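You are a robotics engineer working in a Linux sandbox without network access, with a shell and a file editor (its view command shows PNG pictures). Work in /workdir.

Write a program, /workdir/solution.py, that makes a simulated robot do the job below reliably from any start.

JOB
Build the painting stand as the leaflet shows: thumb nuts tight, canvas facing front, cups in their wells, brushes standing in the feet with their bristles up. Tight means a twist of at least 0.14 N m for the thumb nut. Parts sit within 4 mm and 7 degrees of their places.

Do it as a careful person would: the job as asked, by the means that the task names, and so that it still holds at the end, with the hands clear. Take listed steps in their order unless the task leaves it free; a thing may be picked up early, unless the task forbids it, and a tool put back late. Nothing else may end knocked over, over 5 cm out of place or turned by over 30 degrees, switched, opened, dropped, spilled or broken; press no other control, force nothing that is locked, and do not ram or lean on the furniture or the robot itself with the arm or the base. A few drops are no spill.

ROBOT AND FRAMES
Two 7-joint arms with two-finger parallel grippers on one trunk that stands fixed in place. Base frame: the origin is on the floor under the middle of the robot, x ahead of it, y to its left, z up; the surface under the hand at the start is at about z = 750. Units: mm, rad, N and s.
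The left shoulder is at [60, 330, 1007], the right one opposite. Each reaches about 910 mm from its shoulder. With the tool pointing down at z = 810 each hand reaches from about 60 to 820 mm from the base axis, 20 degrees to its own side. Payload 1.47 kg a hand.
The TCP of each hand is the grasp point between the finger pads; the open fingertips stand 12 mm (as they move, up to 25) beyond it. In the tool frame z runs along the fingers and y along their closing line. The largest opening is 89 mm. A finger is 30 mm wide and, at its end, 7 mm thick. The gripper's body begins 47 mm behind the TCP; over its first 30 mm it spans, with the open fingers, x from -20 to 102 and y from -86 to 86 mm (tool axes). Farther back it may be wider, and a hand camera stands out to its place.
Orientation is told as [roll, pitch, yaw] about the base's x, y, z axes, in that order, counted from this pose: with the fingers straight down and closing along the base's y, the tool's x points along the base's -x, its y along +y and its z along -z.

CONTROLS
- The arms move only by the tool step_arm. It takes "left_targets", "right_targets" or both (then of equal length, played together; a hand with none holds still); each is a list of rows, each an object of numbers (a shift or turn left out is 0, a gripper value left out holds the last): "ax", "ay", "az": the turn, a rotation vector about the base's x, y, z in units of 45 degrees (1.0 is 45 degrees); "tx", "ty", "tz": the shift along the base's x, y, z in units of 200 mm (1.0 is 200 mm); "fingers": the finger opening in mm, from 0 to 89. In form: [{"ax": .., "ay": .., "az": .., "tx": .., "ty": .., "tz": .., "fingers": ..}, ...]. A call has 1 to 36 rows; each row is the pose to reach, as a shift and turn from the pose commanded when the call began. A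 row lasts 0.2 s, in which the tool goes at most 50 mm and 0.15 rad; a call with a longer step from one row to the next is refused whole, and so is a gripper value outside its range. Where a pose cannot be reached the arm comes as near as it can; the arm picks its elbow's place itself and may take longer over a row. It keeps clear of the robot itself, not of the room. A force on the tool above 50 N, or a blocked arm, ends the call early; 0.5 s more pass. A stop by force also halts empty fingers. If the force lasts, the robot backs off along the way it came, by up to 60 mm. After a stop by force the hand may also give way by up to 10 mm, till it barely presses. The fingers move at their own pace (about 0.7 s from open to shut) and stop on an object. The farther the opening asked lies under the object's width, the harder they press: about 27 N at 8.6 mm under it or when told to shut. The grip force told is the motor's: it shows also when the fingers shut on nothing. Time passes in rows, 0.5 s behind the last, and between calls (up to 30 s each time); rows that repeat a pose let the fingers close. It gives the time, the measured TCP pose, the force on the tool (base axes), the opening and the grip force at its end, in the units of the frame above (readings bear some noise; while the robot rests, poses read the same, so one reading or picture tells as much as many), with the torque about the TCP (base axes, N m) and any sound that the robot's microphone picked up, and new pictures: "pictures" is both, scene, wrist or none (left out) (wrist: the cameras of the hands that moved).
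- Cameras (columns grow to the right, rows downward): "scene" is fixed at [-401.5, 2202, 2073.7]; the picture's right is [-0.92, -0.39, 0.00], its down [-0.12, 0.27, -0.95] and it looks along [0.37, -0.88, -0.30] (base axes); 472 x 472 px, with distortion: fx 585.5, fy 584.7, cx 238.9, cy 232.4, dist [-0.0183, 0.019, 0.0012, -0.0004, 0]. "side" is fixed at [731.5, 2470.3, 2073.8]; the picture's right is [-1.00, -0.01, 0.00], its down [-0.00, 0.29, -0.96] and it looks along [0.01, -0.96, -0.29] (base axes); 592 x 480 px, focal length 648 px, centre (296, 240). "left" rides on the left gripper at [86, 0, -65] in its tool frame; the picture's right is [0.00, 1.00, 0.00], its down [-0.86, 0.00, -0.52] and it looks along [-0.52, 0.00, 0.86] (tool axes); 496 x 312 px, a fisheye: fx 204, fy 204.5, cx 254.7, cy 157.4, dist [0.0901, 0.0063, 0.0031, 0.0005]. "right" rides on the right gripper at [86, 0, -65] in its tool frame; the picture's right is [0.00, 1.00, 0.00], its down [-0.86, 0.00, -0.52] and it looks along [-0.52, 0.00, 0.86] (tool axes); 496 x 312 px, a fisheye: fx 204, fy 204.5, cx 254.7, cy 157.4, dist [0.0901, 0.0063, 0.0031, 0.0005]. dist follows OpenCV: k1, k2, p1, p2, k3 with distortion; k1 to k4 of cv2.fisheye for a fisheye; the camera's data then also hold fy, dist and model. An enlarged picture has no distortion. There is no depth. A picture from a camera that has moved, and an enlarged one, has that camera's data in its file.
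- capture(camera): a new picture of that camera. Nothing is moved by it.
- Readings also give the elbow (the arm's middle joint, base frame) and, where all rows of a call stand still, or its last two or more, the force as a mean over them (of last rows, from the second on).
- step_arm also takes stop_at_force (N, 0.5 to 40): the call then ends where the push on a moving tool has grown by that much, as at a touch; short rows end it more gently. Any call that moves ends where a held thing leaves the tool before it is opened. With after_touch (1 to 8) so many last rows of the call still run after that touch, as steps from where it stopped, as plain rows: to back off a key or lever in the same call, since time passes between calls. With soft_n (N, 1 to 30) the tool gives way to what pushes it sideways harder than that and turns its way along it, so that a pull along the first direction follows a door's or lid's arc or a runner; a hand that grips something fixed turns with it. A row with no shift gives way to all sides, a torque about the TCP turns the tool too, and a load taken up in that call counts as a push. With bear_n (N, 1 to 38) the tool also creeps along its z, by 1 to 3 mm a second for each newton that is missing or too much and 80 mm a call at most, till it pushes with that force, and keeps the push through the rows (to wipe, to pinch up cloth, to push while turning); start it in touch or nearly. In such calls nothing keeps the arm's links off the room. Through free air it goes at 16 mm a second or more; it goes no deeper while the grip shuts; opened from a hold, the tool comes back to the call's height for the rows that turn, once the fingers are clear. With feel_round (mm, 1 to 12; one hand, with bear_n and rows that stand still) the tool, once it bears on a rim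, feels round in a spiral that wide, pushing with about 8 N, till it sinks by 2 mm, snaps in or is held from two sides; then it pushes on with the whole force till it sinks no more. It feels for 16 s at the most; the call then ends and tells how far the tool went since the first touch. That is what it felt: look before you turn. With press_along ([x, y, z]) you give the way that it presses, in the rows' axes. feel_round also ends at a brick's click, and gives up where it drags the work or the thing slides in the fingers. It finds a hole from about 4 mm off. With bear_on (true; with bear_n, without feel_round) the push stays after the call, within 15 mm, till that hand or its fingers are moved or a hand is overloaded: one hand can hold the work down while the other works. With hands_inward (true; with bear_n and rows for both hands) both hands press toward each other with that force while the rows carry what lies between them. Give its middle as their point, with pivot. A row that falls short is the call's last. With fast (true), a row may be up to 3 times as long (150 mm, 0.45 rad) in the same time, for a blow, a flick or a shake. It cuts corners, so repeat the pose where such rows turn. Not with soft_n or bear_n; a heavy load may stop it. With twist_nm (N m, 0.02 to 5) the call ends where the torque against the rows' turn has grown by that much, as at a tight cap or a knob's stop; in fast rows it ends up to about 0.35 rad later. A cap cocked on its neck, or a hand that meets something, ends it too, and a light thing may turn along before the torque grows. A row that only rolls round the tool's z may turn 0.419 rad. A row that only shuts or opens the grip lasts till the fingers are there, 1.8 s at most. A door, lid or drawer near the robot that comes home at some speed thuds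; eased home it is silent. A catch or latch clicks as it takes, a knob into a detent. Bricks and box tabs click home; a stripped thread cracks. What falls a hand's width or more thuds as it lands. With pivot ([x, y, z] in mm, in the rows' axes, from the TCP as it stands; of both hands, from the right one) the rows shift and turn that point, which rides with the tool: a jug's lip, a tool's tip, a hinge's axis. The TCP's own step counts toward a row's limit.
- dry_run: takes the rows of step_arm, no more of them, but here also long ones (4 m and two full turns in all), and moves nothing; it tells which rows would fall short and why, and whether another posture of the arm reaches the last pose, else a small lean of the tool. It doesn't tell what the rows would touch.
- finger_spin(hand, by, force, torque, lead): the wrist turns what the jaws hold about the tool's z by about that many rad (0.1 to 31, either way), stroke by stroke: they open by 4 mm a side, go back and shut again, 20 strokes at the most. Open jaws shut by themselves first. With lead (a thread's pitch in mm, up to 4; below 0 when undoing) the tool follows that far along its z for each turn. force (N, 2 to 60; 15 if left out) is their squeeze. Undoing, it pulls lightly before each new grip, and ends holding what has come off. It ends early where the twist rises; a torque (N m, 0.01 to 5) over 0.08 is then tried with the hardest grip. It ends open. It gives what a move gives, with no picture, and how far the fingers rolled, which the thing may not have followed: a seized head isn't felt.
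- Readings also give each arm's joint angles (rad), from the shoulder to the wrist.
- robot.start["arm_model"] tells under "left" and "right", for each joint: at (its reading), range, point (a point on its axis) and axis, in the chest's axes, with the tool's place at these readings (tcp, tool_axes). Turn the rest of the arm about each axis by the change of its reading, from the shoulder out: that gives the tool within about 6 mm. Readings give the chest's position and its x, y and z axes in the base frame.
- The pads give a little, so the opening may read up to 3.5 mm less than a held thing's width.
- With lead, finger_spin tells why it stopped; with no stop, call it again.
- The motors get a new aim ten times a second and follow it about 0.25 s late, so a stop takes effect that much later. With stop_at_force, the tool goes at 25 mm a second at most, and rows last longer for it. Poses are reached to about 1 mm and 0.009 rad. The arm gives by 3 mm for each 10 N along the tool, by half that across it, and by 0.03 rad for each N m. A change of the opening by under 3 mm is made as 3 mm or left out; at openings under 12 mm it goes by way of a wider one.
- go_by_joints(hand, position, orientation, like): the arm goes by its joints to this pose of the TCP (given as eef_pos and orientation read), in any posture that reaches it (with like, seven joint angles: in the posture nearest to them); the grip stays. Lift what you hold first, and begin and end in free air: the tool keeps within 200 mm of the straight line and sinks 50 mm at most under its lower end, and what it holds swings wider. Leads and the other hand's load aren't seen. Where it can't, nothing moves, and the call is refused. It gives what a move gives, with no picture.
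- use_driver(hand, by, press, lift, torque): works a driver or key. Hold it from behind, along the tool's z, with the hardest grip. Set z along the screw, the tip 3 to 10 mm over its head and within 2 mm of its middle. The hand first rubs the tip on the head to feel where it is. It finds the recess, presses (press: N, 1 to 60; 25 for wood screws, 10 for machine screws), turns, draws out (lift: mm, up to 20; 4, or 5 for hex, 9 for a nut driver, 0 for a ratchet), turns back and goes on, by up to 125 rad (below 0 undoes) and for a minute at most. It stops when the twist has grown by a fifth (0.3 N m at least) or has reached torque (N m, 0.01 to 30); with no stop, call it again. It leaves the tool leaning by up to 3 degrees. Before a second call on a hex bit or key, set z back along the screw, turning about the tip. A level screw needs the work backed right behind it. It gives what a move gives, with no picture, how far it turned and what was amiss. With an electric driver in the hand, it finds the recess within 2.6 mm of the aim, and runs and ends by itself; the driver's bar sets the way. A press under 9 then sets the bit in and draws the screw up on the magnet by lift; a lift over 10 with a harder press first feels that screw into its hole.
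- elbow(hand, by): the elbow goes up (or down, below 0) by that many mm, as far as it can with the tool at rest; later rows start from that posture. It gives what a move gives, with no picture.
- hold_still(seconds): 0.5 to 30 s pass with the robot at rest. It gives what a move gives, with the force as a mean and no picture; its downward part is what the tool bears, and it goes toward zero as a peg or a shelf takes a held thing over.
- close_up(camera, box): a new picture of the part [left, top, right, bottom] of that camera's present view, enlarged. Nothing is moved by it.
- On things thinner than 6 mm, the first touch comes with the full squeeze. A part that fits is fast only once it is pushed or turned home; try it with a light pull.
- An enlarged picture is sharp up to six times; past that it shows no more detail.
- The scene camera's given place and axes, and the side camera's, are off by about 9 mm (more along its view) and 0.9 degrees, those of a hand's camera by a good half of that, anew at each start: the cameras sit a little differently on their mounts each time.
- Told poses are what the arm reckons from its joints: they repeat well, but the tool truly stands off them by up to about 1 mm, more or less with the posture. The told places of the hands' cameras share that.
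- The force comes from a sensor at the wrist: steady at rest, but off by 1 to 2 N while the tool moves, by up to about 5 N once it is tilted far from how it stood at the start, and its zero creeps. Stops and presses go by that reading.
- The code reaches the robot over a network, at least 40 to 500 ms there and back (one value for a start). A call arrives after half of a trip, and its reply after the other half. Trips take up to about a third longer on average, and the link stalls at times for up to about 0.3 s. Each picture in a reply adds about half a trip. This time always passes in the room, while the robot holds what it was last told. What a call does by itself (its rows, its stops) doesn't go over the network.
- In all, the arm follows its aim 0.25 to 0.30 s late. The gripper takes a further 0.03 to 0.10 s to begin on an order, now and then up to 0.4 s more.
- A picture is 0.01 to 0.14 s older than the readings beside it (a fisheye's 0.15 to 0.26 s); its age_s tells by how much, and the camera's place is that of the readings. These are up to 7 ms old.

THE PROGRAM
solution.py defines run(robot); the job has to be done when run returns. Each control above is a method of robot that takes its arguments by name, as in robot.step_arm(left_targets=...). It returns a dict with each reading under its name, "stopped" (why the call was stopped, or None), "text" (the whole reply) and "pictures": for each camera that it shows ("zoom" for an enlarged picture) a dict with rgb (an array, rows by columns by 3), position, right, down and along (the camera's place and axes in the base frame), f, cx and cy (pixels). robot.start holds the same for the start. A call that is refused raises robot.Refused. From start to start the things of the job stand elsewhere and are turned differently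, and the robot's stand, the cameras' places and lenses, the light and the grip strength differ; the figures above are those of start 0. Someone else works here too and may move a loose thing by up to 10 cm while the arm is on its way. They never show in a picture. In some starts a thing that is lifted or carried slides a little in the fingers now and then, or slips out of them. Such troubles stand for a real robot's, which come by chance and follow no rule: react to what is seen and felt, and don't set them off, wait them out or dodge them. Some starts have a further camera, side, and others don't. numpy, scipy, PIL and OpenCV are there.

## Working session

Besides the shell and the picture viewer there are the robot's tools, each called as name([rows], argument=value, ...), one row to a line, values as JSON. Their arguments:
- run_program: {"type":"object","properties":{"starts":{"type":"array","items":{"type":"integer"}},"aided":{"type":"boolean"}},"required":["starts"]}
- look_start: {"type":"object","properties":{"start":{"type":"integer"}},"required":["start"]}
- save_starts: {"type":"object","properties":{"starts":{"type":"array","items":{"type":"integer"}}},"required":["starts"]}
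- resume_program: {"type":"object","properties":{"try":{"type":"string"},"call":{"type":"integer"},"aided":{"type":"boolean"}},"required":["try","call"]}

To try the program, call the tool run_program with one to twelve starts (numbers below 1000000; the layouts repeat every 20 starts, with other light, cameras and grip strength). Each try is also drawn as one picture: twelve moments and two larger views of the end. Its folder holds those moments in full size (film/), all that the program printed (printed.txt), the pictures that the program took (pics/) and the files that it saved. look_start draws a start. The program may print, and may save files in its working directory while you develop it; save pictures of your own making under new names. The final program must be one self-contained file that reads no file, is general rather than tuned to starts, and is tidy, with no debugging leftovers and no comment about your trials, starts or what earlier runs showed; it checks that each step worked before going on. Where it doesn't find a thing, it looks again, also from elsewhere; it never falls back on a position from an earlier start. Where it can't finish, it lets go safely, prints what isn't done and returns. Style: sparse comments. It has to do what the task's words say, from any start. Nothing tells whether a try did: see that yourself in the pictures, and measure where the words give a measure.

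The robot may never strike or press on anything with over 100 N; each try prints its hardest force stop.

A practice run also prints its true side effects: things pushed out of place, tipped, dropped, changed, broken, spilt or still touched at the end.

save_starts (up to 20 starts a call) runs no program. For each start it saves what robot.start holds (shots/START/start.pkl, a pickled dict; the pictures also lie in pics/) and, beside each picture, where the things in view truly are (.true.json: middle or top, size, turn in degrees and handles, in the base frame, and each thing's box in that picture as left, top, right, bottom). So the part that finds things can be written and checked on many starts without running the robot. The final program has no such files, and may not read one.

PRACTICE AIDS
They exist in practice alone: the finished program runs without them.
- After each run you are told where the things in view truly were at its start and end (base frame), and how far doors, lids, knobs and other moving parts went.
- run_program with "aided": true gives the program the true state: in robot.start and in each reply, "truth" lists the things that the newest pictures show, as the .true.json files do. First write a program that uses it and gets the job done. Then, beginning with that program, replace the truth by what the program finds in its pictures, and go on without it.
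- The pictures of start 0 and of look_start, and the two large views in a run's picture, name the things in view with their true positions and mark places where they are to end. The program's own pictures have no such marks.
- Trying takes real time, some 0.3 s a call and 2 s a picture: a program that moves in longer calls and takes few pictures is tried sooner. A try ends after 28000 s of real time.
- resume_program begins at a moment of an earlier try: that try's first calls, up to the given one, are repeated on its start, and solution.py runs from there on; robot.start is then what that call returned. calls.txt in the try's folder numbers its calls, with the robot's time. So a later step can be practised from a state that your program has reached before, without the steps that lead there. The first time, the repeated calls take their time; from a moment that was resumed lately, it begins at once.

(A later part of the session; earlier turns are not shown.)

View /workdir/v/all1.png

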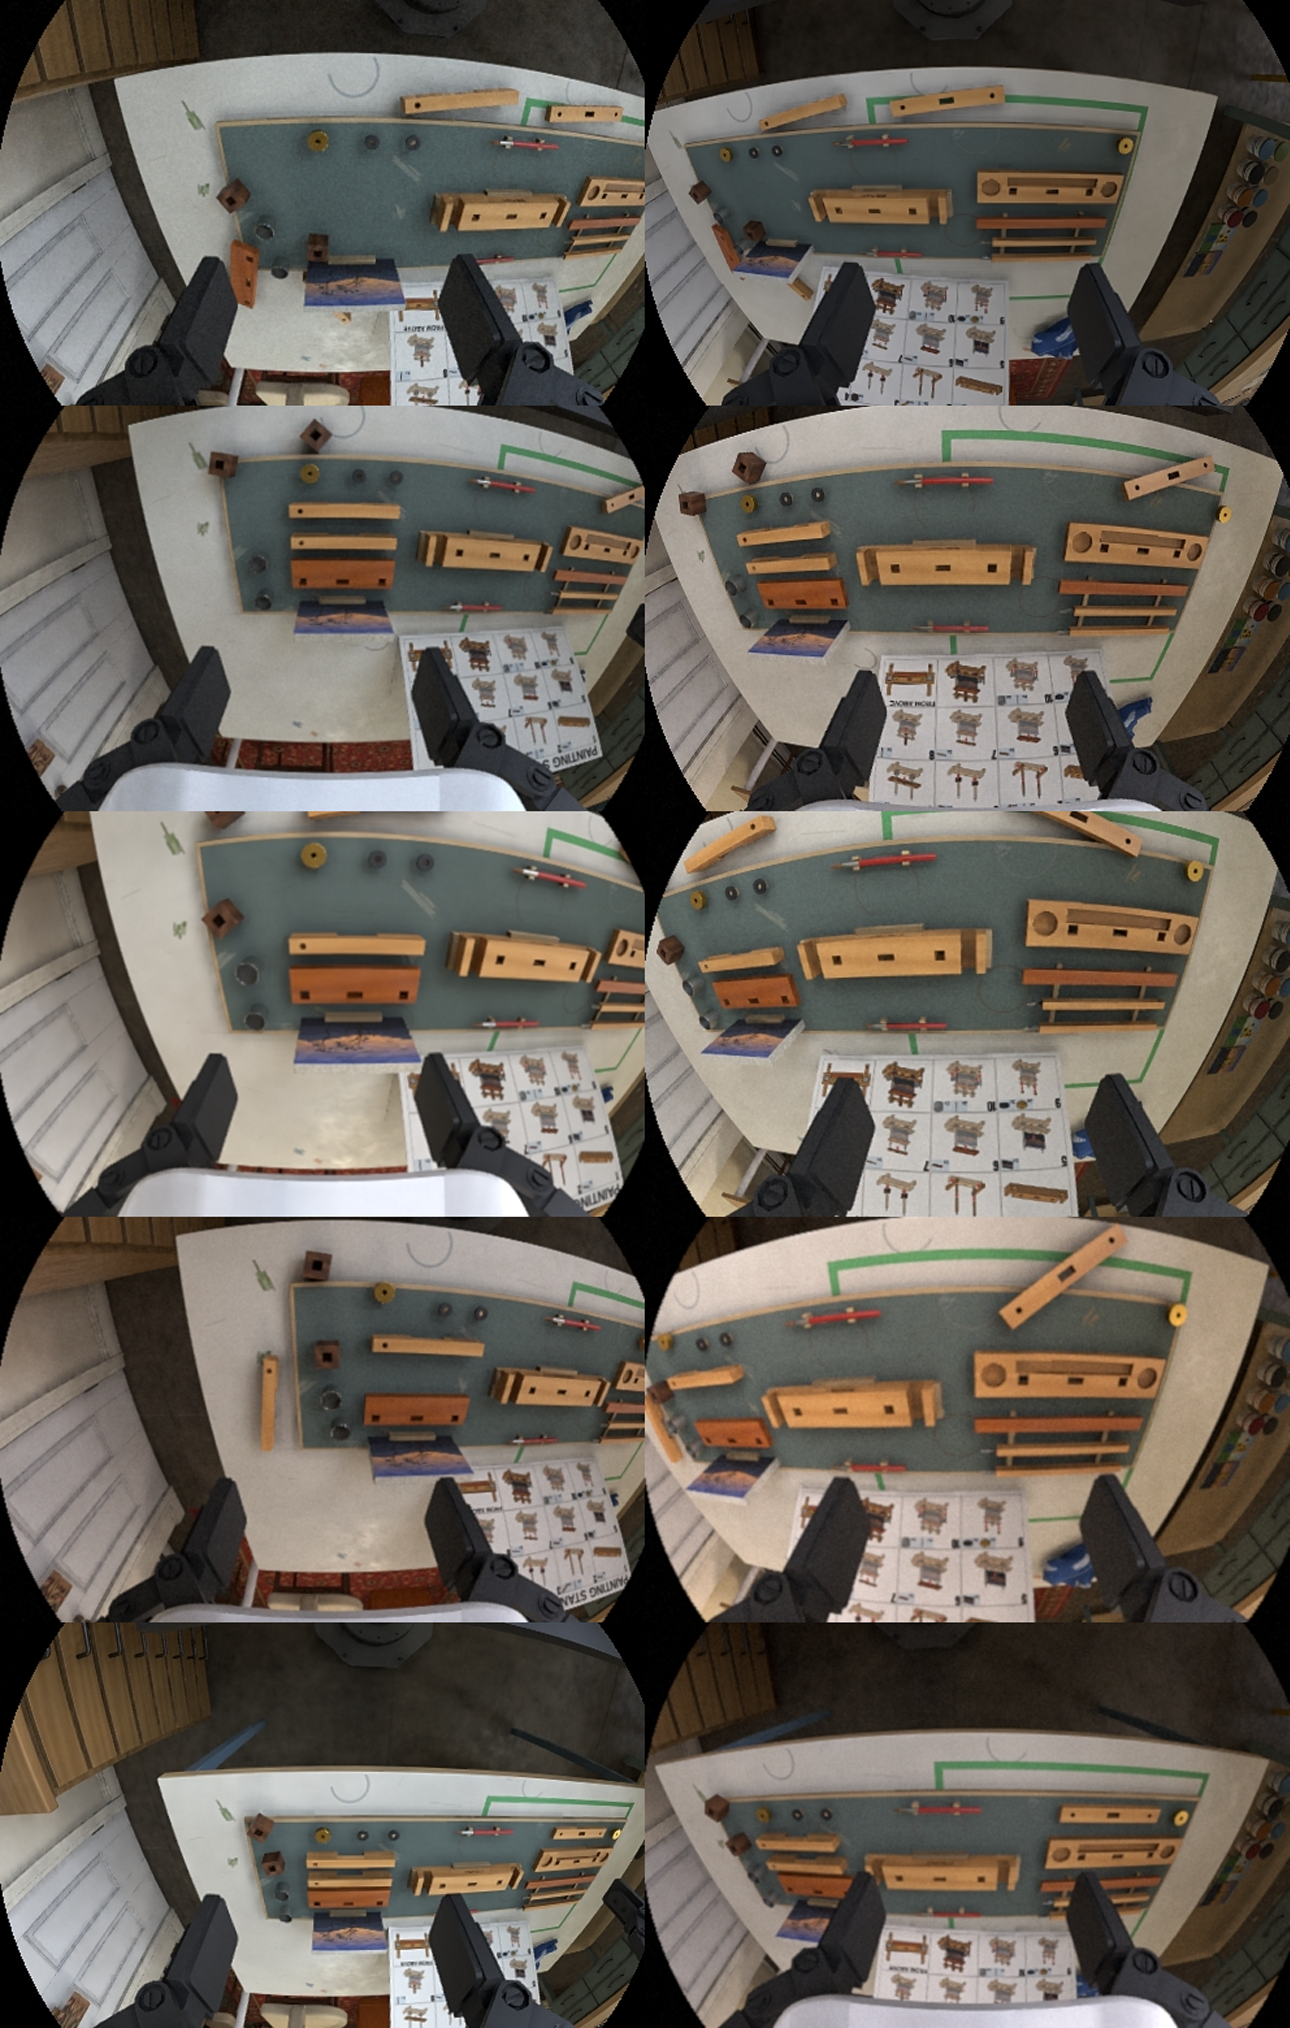

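View /workdir/v/all2.png

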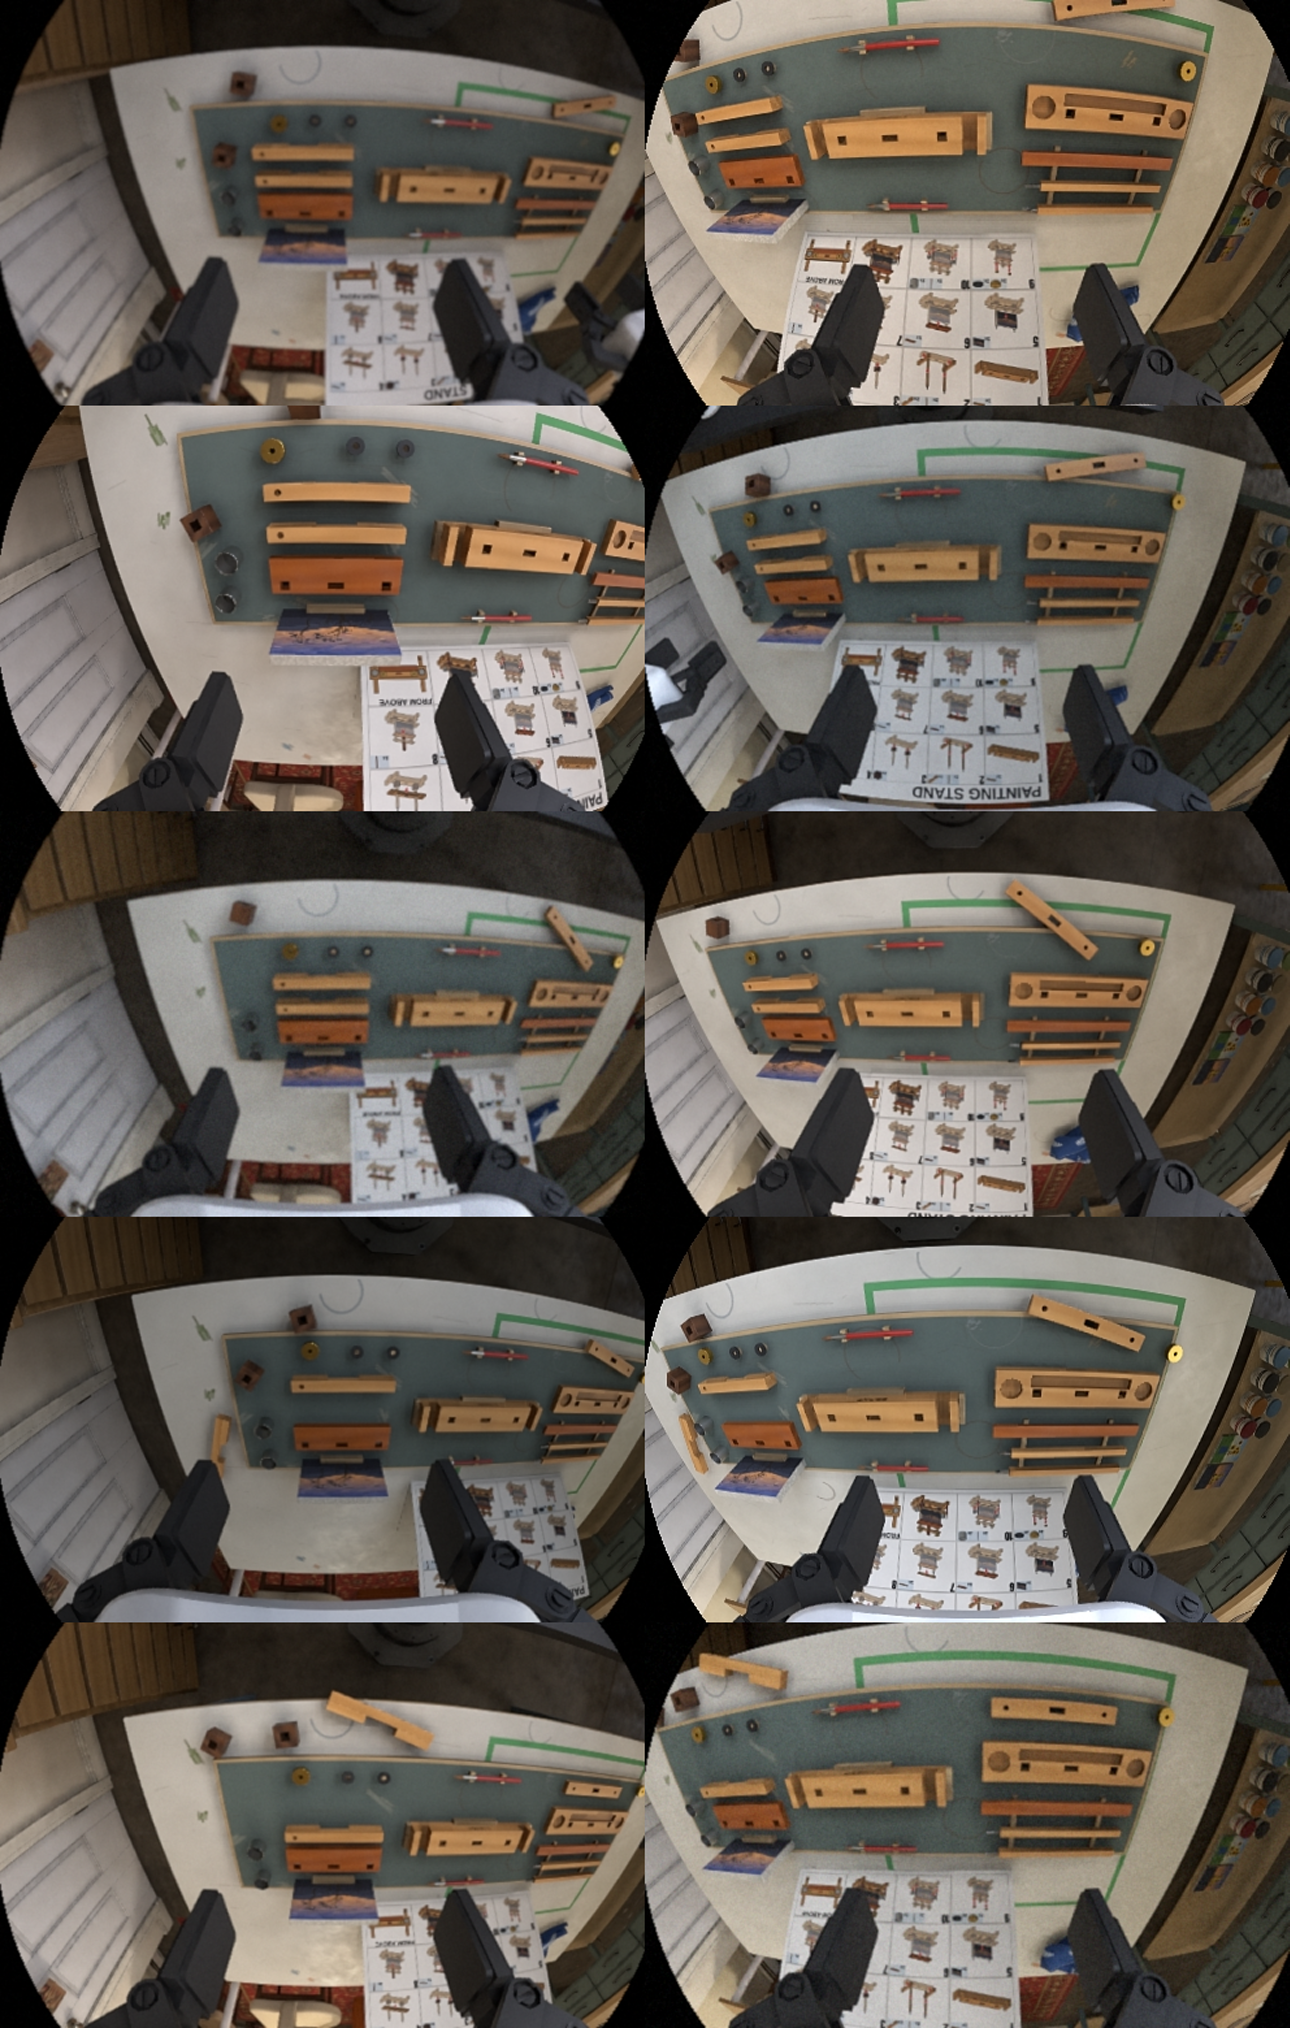

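View /workdir/v/all3.png

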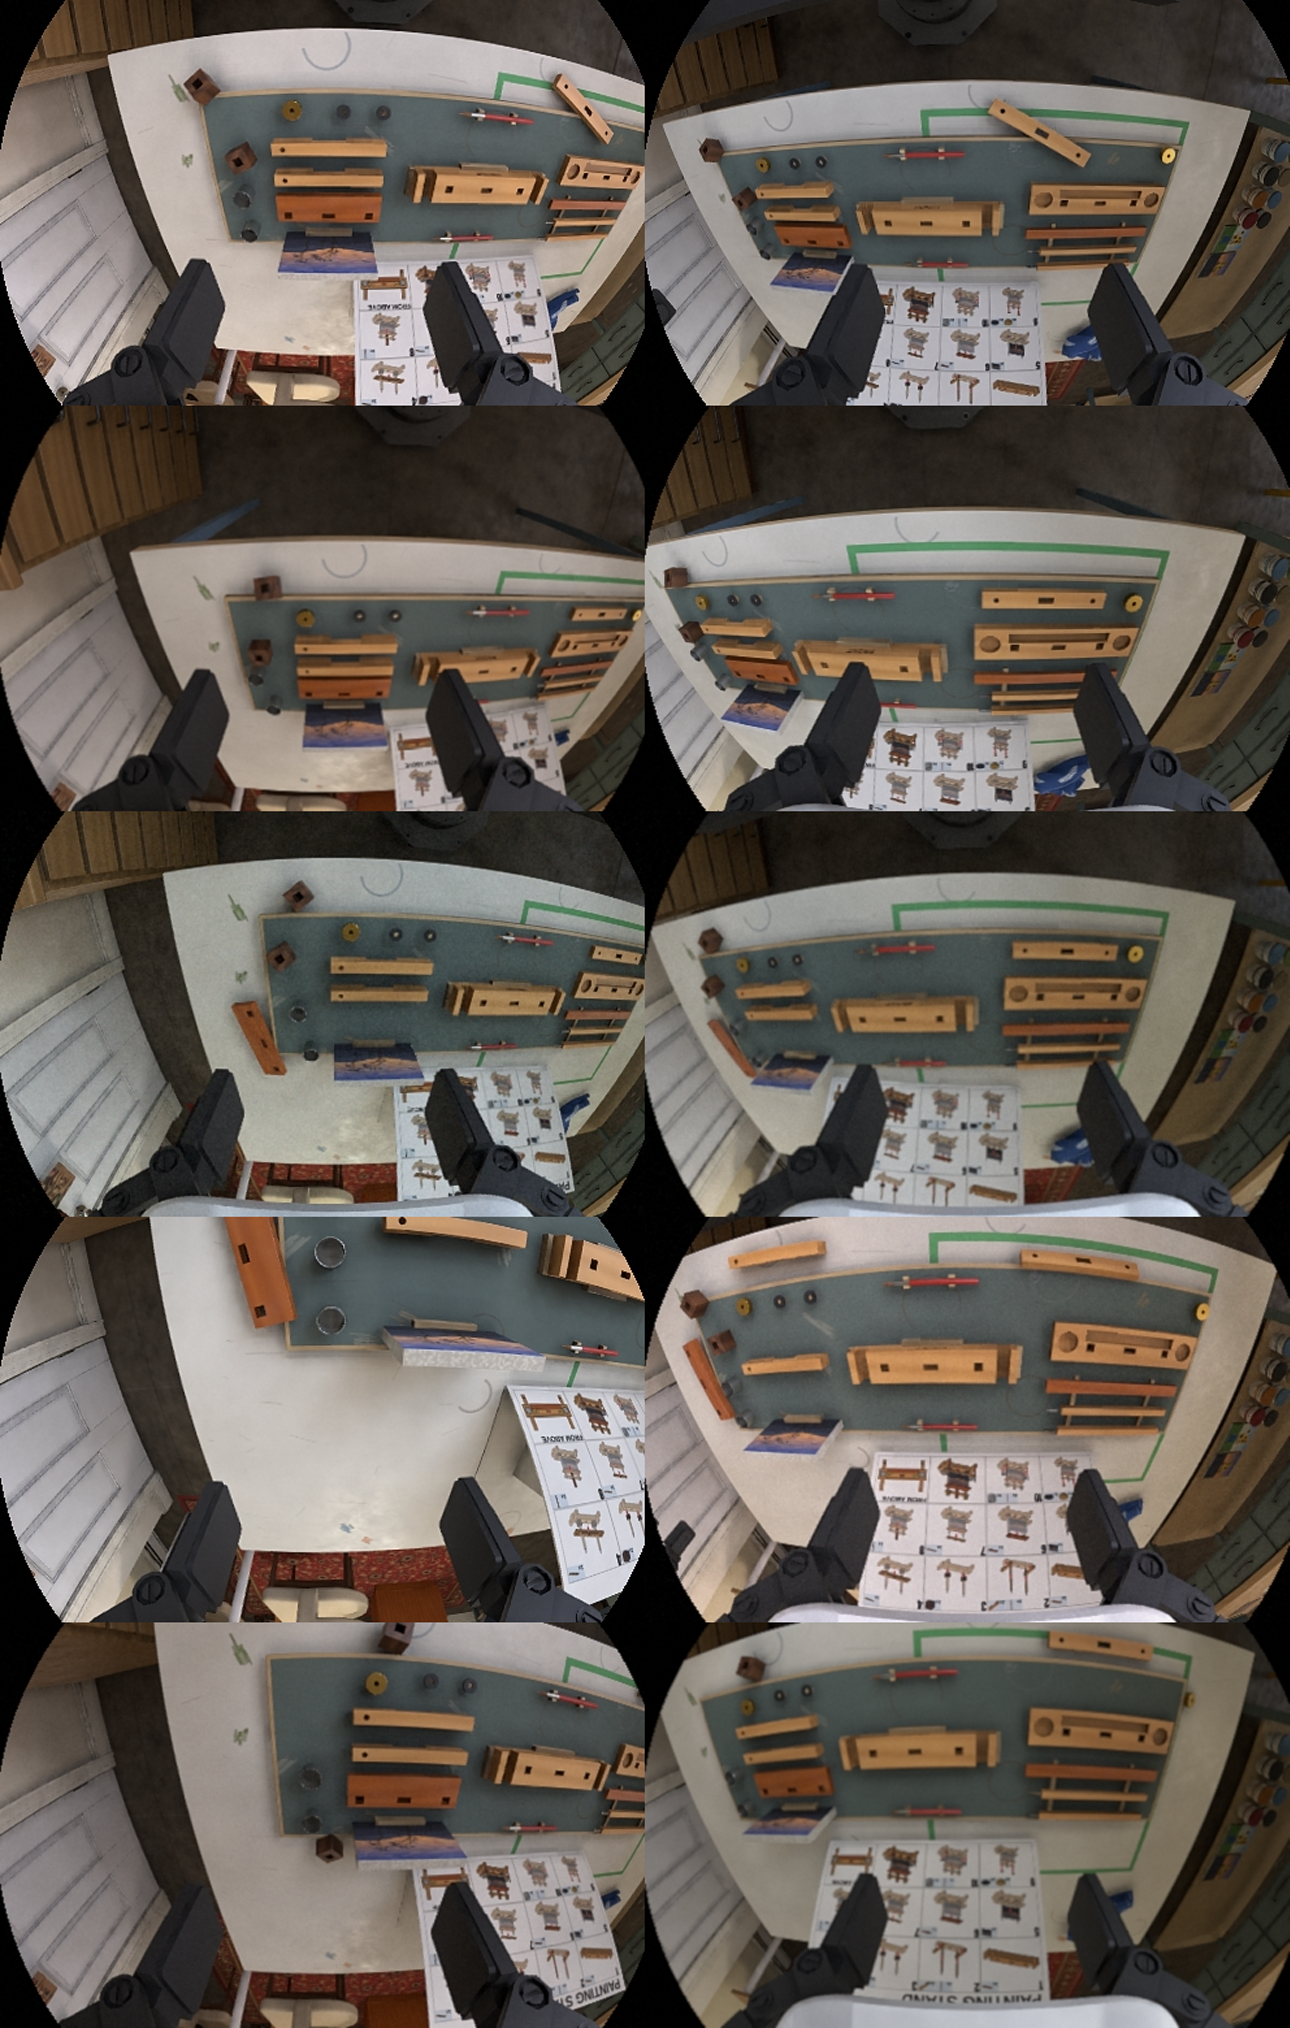

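```bash
cd /workdir; cat > explib.py <<'E'
import numpy as np, cv2, pickle
from PIL import Image
from scipy.spatial.transform import Rotation as Rot
R0=np.diag([-1.,1,-1])
def ori2R(o): return Rot.from_euler('xyz',o).as_matrix()@R0
def R2ori(R): return Rot.from_matrix(R@R0.T).as_euler('xyz')
class B:
    def __init__(s,robot):
        s.r=robot; s.last=robot.start
    def pose(s,h): return np.array(s.last[h+'_eef_pos']),ori2R(s.last[h+'_orientation'])
    def go(s,h,p,R=None,fingers=None,step=40,**kw):
        p0,Ra=s.pose(h)
        if R is None: R=Ra
        rv=Rot.from_matrix(R@Ra.T).as_rotvec(); d=np.array(p,float)-p0
        n=int(max(1,np.ceil(np.linalg.norm(d)/step),np.ceil(np.linalg.norm(rv)/0.13)))
        rows=[]
        for i in range(1,n+1):
            t=i/n
            row=dict(zip(['tx','ty','tz'],map(float,d*t/200)));row.update(zip(['ax','ay','az'],map(float,rv*t/(np.pi/4))))
            if fingers is not None: row['fingers']=fingers
            rows.append(row)
        s.last=s.r.step_arm(**{h+'_targets':rows},**kw)
        return s.last
    def zoom(s,cam,box,name):
        r=s.r.close_up(camera=cam,box=[int(b) for b in box]); z=r['pictures']['zoom']
        pickle.dump(z,open(name+'.pkl','wb'))
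        return z
    def cap(s,cam,name):
        r=s.r.capture(camera=cam); z=r['pictures'][cam]
        pickle.dump(z,open(name+'.pkl','wb'))
        return z
E
cat explib.py > solution.py; cat >> solution.py <<'E'
def run(robot):
    b=B(robot)
    print(robot.start.get('truth'))
    r=b.go('left',[560,120,1090],ori2R([0,-0.35,0]))
    print(r['text'])
    z=b.cap('left','a')
    for i,box in enumerate([[130,30,380,250],[170,60,260,150],[250,60,340,150],[170,140,260,230],[250,140,340,230]]):
        z=b.zoom('left',box,f'z{i}')
        print({k:(v if k!='rgb' else v.shape) for k,v in z.items()})
    r=robot.close_up(camera='scene',box=[135,285,215,365]);print(r['text'])
    print([m for m in dir(robot) if not m.startswith('_')])
E
```

```text
(no output)
```

run_program(starts=[0], aided=true)

```text
start 0: the program ran to its end; ended at 7 s after 8 calls; force stops 0; side effects: none; picture: runs/002_start0/film.png
truly, at the start (base frame, mm): upright post middle [642.0, 309.0, 775.0], turned -99.0 degrees; canvas ledge middle [492.0, 315.0, 769.0], turned -90.0 degrees; canvas clamp middle [574.0, -230.0, 769.0], turned -90.0 degrees; head rail middle [368.0, 247.0, 763.0], turned 100.0 degrees; oil dipper cup middle [620.0, -365.0, 776.0], turned -90.0 degrees; middle mast middle [561.0, 310.0, 773.0], turned 0.0 degrees; cross foot middle [517.0, -230.0, 775.0], turned 0.0 degrees; height block middle [486.0, -401.0, 777.0], turned 12.0 degrees; short detail brush middle [638.0, 20.0, 772.0], turned 180.0 degrees; thick washer middle [420.0, -155.0, 771.0], turned -90.0 degrees; cross foot middle [469.0, -230.0, 775.0], turned 0.0 degrees; upright post middle [602.0, 309.0, 775.0], turned -99.0 degrees; height block middle [356.0, -364.0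, 766.0], turned -101.0 degrees; thick washer middle [420.0, -210.0, 771.0], turned -90.0 degrees; small landscape canvas middle [638.0, -230.0, 812.0], turned -90.0 degrees; oil dipper cup middle [550.0, -365.0, 776.0], turned -90.0 degrees
truly, at the end (base frame, mm): upright post middle [642.0, 309.0, 775.0], turned -99.0 degrees; canvas ledge middle [492.0, 315.0, 769.0], turned -90.0 degrees; canvas clamp middle [574.0, -230.0, 769.0], turned -90.0 degrees; head rail middle [368.0, 247.0, 763.0], turned 100.0 degrees; oil dipper cup middle [620.0, -365.0, 776.0], turned -90.0 degrees; middle mast middle [561.0, 310.0, 773.0], turned 0.0 degrees; cross foot middle [517.0, -230.0, 775.0], turned 0.0 degrees; height block middle [486.0, -401.0, 777.0], turned 12.0 degrees; short detail brush middle [638.0, 20.0, 772.0], turned 180.0 degrees; thick washer middle [420.0, -155.0, 771.0], turned -90.0 degrees; cross foot middle [469.0, -230.0, 775.0], turned 0.0 degrees; upright post middle [602.0, 309.0, 775.0], turned -99.0 degrees; height block middle [356.0, -364.0, 766.0], turned -101.0 degrees; thick washer middle [420.0, -210.0, 771.0], turned -90.0 degrees; small landscape canvas middle [638.0, -230.0, 812.0], turned -90.0 degrees; oil dipper cup middle [550.0, -365.0, 776.0], turned -90.0 degrees
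: 0, 'foot_top_z': [769.0, 773.0]}, {'name': 'small landscape canvas', 'centre': [638.0, -230.0, 812.0], 'size': [150.0, 16.0, 100.0], 'yaw': -90.0, 'tilt': 0, 'foot_top_z': [762.0, 862.0]}, {'name': 'oil dipper cup', 'centre': [550.0, -365.0, 776.0], 'size': [30.0, 30.0, 28.0], 'yaw': -90.0, 'tilt': 0, 'foot_top_z': [762.0, 790.0]}]
clock: 1.6
left_eef_pos: [560.3, 120.3, 1090.2]
left_orientation: [0.004, -0.346, -0.002]
left_wrist_force: [-0.3, 0.1, -0.6]
left_ft_torque: [-0.03, -0.07, -0.01]
left_width: 88.7
left_grip_force: 0.0
left_joint angles: [0.679, -0.031, -0.222, 1.827, -0.183, 1.042, -2.618]
left_elbow: [100.0, 312.9, 1301.1]
right_eef_pos: [401.1, -231.7, 1080.0]
right_orientation: [0.0, 0.0, -0.002]
right_wrist_force: [0.0, -0.1, -0.2]
right_ft_torque: [0.01, -0.01, 0.0]
right_width: 88.7
right_grip_force: 0.1
right_joint angles: [1.347, -0.653, -0.756, 2.1, -0.431, 1.552, -2.426]
right_elbow: [63.0, -482.0, 1263.1]
left joints allow a turn about the tool's z of: [0.349, -5.585]
chest position: [0.1, -0.1, 1007.0]
chest axes: [[1.0, 0.0, 0.0], [0.0, 1.0, 0.0], [0.0, 0.0, 1.0]]
{'position': array([ 456.7,  119.6, 1121.7]), 'right': array([3.0e-04, 1.0e+00, 1.1e-03]), 'down': array([ 0.6283, -0.0011,  0.778 ]), 'along': array([ 7.780e-01,  4.000e-04, -6.283e-01]), 'f': 329.5, 'cx': 247.2, 'cy': 287.0, 'age_s': 0.221, 'rgb': (496, 496, 3)}
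{'position': array([ 456.8,  119.6, 1121.7]), 'right': array([3.0e-04, 1.0e+00, 1.2e-03]), 'down': array([ 0.6283, -0.0011,  0.7779]), 'along': array([ 7.779e-01,  5.000e-04, -6.284e-01]), 'f': 1008.9, 'cx': 465.9, 'cy': 532.1, 'age_s': 0.234, 'rgb': (496, 496, 3)}
{'position': array([ 456.7,  119.6, 1121.7]), 'right': array([3.0e-04, 1.0e+00, 1.1e-03]), 'down': array([ 0.6283, -0.0011,  0.7779]), 'along': array([ 7.779e-01,  4.000e-04, -6.283e-01]), 'f': 1007.7, 'cx': 26.5, 'cy': 532.0, 'age_s': 0.228, 'rgb': (496, 496, 3)}
{'position': array([ 456.7,  119.6, 1121.7]), 'right': array([3.0e-04, 1.0e+00, 1.1e-03]), 'down': array([ 0.6283, -0.0011,  0.7779]), 'along': array([ 7.779e-01,  4.000e-04, -6.283e-01]), 'f': 1045.2, 'cx': 467.8, 'cy': 94.3, 'age_s': 0.225, 'rgb': (496, 496, 3)}
{'position': array([ 456.7,  119.6, 1121.7]), 'right': array([3.0e-04, 1.0e+00, 1.1e-03]), 'down': array([ 0.6283, -0.0011,  0.7779]), 'along': array([ 7.779e-01,  4.000e-04, -6.283e-01]), 'f': 1044.0, 'cx': 24.8, 'cy': 94.2, 'age_s': 0.242, 'rgb': (496, 496, 3)}
5.89 times; it has an f, cx and cy of its own
['Refused', 'start']
```

```bash
cd /workdir; ls -R runs/002_start0 | head -60; cat runs/002_start0/calls.txt; python3 -c "
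import pickle,numpy as np,cv2
from PIL import Image
d='runs/002_start0/'
z=[pickle.load(open(d+f'z{i}.pkl','rb'))['rgb'] for i in range(5)]
a=pickle.load(open(d+'a.pkl','rb'))['rgb']
im=np.vstack([np.hstack([z[1],z[2],z[0]]),np.hstack([z[3],z[4],np.vstack([a,np.zeros((496-312,496,3),np.uint8)])])])
Image.fromarray(im[::-1,::-1]).save('v/a.png')
"
```

```text
runs/002_start0:
a.pkl
calls.txt
film
film.png
pics
printed.txt
solution.py
z0.pkl
z1.pkl
z2.pkl
z3.pkl
z4.pkl

runs/002_start0/film:
00_0s.png
01_0s.png
02_0s.png
03_5s.png
04_5s.png
05_5s.png
06_5s.png
07_5s.png
08_5s.png
09_7s.png
10_7s.png
11_7s.png

runs/002_start0/pics:
000_left.json
000_left.png
000_right.json
000_right.png
000_scene.json
000_scene.png
000_side.json
000_side.png
002_left.json
002_left.png
003_zoom.json
003_zoom.png
004_zoom.json
004_zoom.png
005_zoom.json
005_zoom.png
006_zoom.json
006_zoom.png
008_zoom.json
008_zoom.png
009_zoom.json
009_zoom.png
1 1.6 s step_arm
2 2.2 s capture
3 3.0 s close_up
4 3.7 s close_up
5 4.5 s close_up
6 5.2 s close_up
7 5.9 s close_up
8 6.6 s close_up
```

View /workdir/v/a.png

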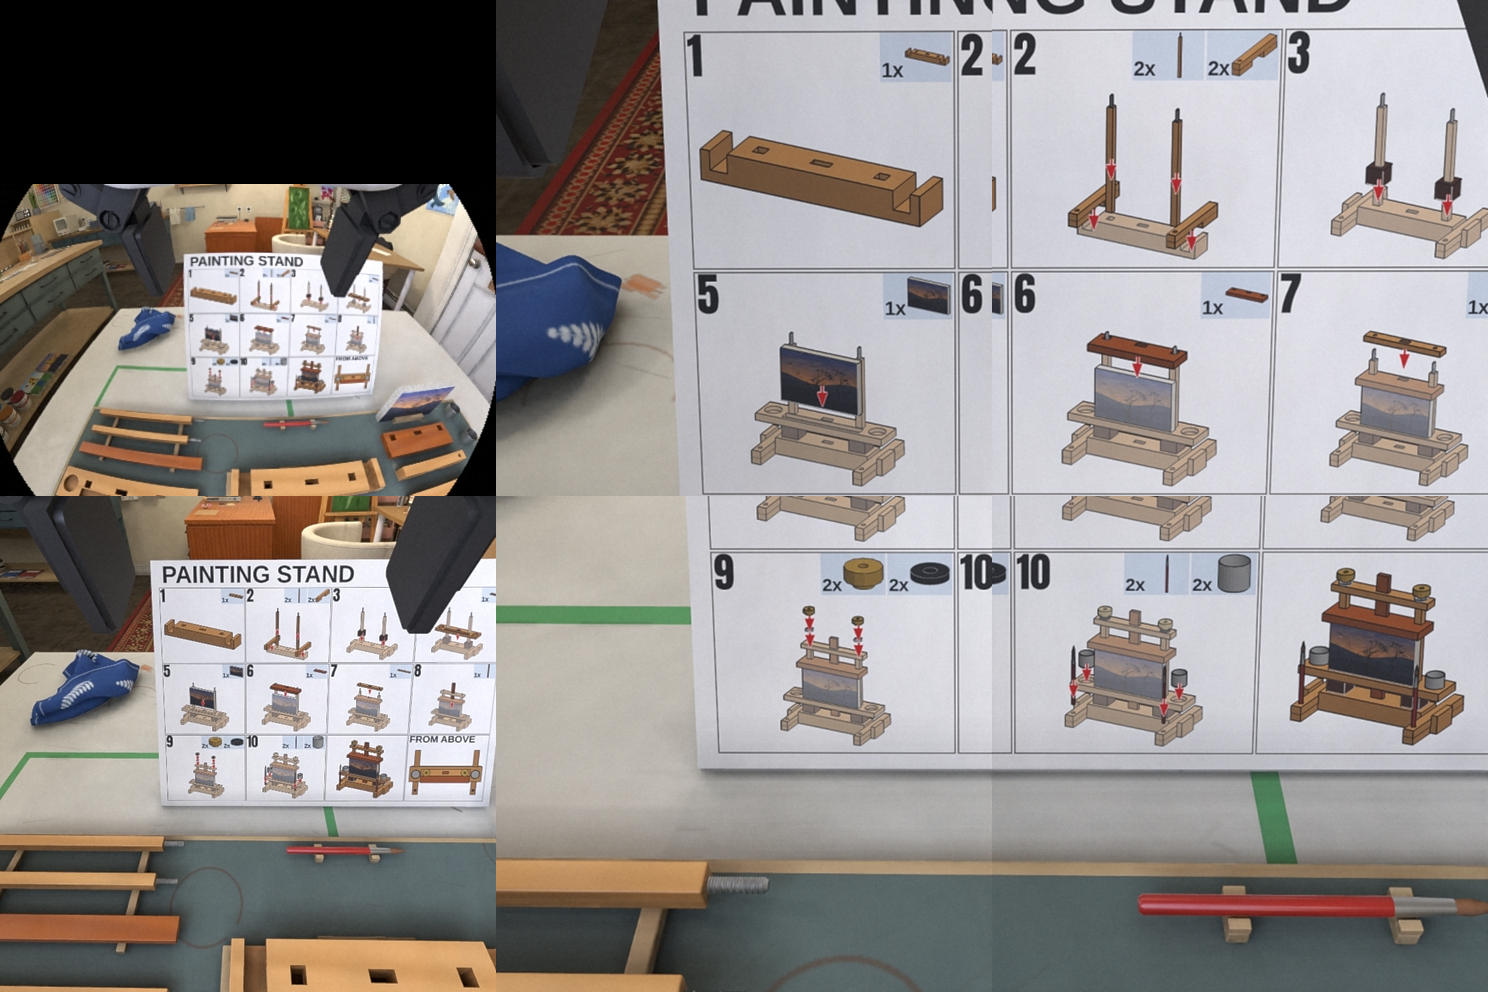

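```bash
cd /workdir; cat >> explib.py <<'E'
def proj(c,P):
    d=np.atleast_2d(P)-c['position']
    x,y,z=d@c['right'],d@c['down'],d@c['along']
    if c.get('model')=='fisheye':
        r=np.hypot(x,y)+1e-9; t=np.arctan2(r,z); k=c['dist']
        td=t*(1+k[0]*t**2+k[1]*t**4+k[2]*t**6+k[3]*t**8)
        return np.c_[c['cx']+c['f']*td*x/r,c['cy']+c['fy']*td*y/r]
    return np.c_[c['cx']+c['f']*x/z,c['cy']+c['f']*y/z]
def ray(c,uv):
    uv=np.atleast_2d(uv).astype(float)
    x=(uv[:,0]-c['cx'])/c['f'];y=(uv[:,1]-c['cy'])/c.get('fy',c['f'])
    if c.get('model')=='fisheye':
        td=np.hypot(x,y)+1e-9;t=td.copy();k=c['dist']
        for _ in range(20): t=td/(1+k[0]*t**2+k[1]*t**4+k[2]*t**6+k[3]*t**8)
        v=np.c_[np.sin(t)*x/td,np.sin(t)*y/td,np.cos(t)]
    else: v=np.c_[x,y,np.ones(len(x))]
    v=v@np.array([c['right'],c['down'],c['along']])
    return v/np.linalg.norm(v,axis=1)[:,None]
def onz(c,uv,z):
    v=ray(c,uv); return c['position']+v*((z-c['position'][2])/v[:,2])[:,None]
def zoomat(b,cam,c,P,half,name):
    u,v=proj(c,P)[0]
    u=np.clip(u,half,496-half);v=np.clip(v,half,312-half)
    return b.zoom(cam,[u-half,v-half,u+half,v+half],name)
E
cat explib.py > solution.py; cat >> solution.py <<'E'
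def run(robot):
    b=B(robot)
    r=b.go('left',[640,50,1075],ori2R([0,-0.45,0]))
    print(r['text'])
    z=b.cap('left','a')
    k=0
    for v in (100,160,220):
        for u in (150,220,290,360):
            b.zoom('left',[u-42,v-42,u+42,v+42],f'L{k}');k+=1
    r=b.go('left',[560,50,1000],ori2R([0,-0.45,0]))
    r=b.go('left',[600,50,920],ori2R([0,-0.9,0]))
    z=b.cap('left','b')
    k=0
    for v in (60,130,200):
        for u in (150,220,290,360):
            b.zoom('left',[u-42,v-42,u+42,v+42],f'M{k}');k+=1
E
```

```text
(no output)
```

run_program(starts=[0])

```text
start 0: the program ran to its end; ended at 26 s after 29 calls; force stops 0; side effects: none; picture: runs/003_start0/film.png
truly, at the start (base frame, mm): upright post middle [642.0, 309.0, 775.0], turned -99.0 degrees; canvas ledge middle [492.0, 315.0, 769.0], turned -90.0 degrees; canvas clamp middle [574.0, -230.0, 769.0], turned -90.0 degrees; head rail middle [368.0, 247.0, 763.0], turned 100.0 degrees; oil dipper cup middle [620.0, -365.0, 776.0], turned -90.0 degrees; middle mast middle [561.0, 310.0, 773.0], turned 0.0 degrees; cross foot middle [517.0, -230.0, 775.0], turned 0.0 degrees; height block middle [486.0, -401.0, 777.0], turned 12.0 degrees; short detail brush middle [638.0, 20.0, 772.0], turned 180.0 degrees; thick washer middle [420.0, -155.0, 771.0], turned -90.0 degrees; cross foot middle [469.0, -230.0, 775.0], turned 0.0 degrees; upright post middle [602.0, 309.0, 775.0], turned -99.0 degrees; height block middle [356.0, -364.0, 766.0], turned -101.0 degrees; thick washer middle [420.0, -210.0, 771.0], turned -90.0 degrees; small landscape canvas middle [638.0, -230.0, 812.0], turned -90.0 degrees; oil dipper cup middle [550.0, -365.0, 776.0], turned -90.0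 degrees
truly, at the end (base frame, mm): upright post middle [642.0, 309.0, 775.0], turned -99.0 degrees; canvas ledge middle [492.0, 315.0, 769.0], turned -90.0 degrees; canvas clamp middle [574.0, -230.0, 769.0], turned -90.0 degrees; head rail middle [368.0, 247.0, 763.0], turned 100.0 degrees; oil dipper cup middle [620.0, -365.0, 776.0], turned -90.0 degrees; middle mast middle [561.0, 310.0, 773.0], turned 0.0 degrees; cross foot middle [517.0, -230.0, 775.0], turned 0.0 degrees; height block middle [486.0, -401.0, 777.0], turned 12.0 degrees; short detail brush middle [638.0, 20.0, 772.0], turned 180.0 degrees; thick washer middle [420.0, -155.0, 771.0], turned -90.0 degrees; cross foot middle [469.0, -230.0, 775.0], turned 0.0 degrees; upright post middle [602.0, 309.0, 775.0], turned -99.0 degrees; height block middle [356.0, -364.0, 766.0], turned -101.0 degrees; thick washer middle [420.0, -210.0, 771.0], turned -90.0 degrees; small landscape canvas middle [638.0, -230.0, 812.0], turned -90.0 degrees; oil dipper cup middle [550.0, -365.0, 776.0], turned -90.0 degrees
clock: 3.0
left_eef_pos: [639.9, 50.9, 1075.1]
left_orientation: [0.0, -0.449, 0.002]
left_wrist_force: [0.0, -0.4, -0.4]
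left_ft_torque: [0.05, -0.03, 0.01]
left_width: 88.7
left_grip_force: 0.0
left_joint angles: [0.686, 0.271, -0.204, 1.543, -0.192, 0.944, -2.559]
left_elbow: [166.0, 256.9, 1276.1]
right_eef_pos: [401.1, -231.6, 1080.1]
right_orientation: [0.0, 0.0, -0.002]
right_wrist_force: [0.0, 0.1, 0.2]
right_ft_torque: [-0.01, -0.01, 0.0]
right_width: 88.7
right_grip_force: 0.1
right_joint angles: [1.349, -0.653, -0.756, 2.1, -0.431, 1.552, -2.426]
right_elbow: [63.0, -482.0, 1263.1]
left joints allow a turn about the tool's z of: [0.524, -6.109]
chest position: [0.1, -0.1, 1007.0]
chest axes: [[1.0, 0.0, 0.0], [0.0, 1.0, 0.0], [0.0, 0.0, 1.0]]
```

```bash
cd /workdir; python3 -c "
import pickle,numpy as np,cv2
from PIL import Image
d='runs/003_start0/'
z=[pickle.load(open(d+f'L{i}.pkl','rb'))['rgb'] for i in range(12)]
im=np.vstack([np.hstack(z[i*4:i*4+4]) for i in range(3)])
Image.fromarray(im[::-1,::-1]).save('v/a.png')
z=[pickle.load(open(d+f'M{i}.pkl','rb'))['rgb'] for i in range(12)]
im=np.vstack([np.hstack(z[i*4:i*4+4]) for i in range(3)])
Image.fromarray(im[::-1,::-1]).save('v/b.png')
"
```

```text
(no output)
```

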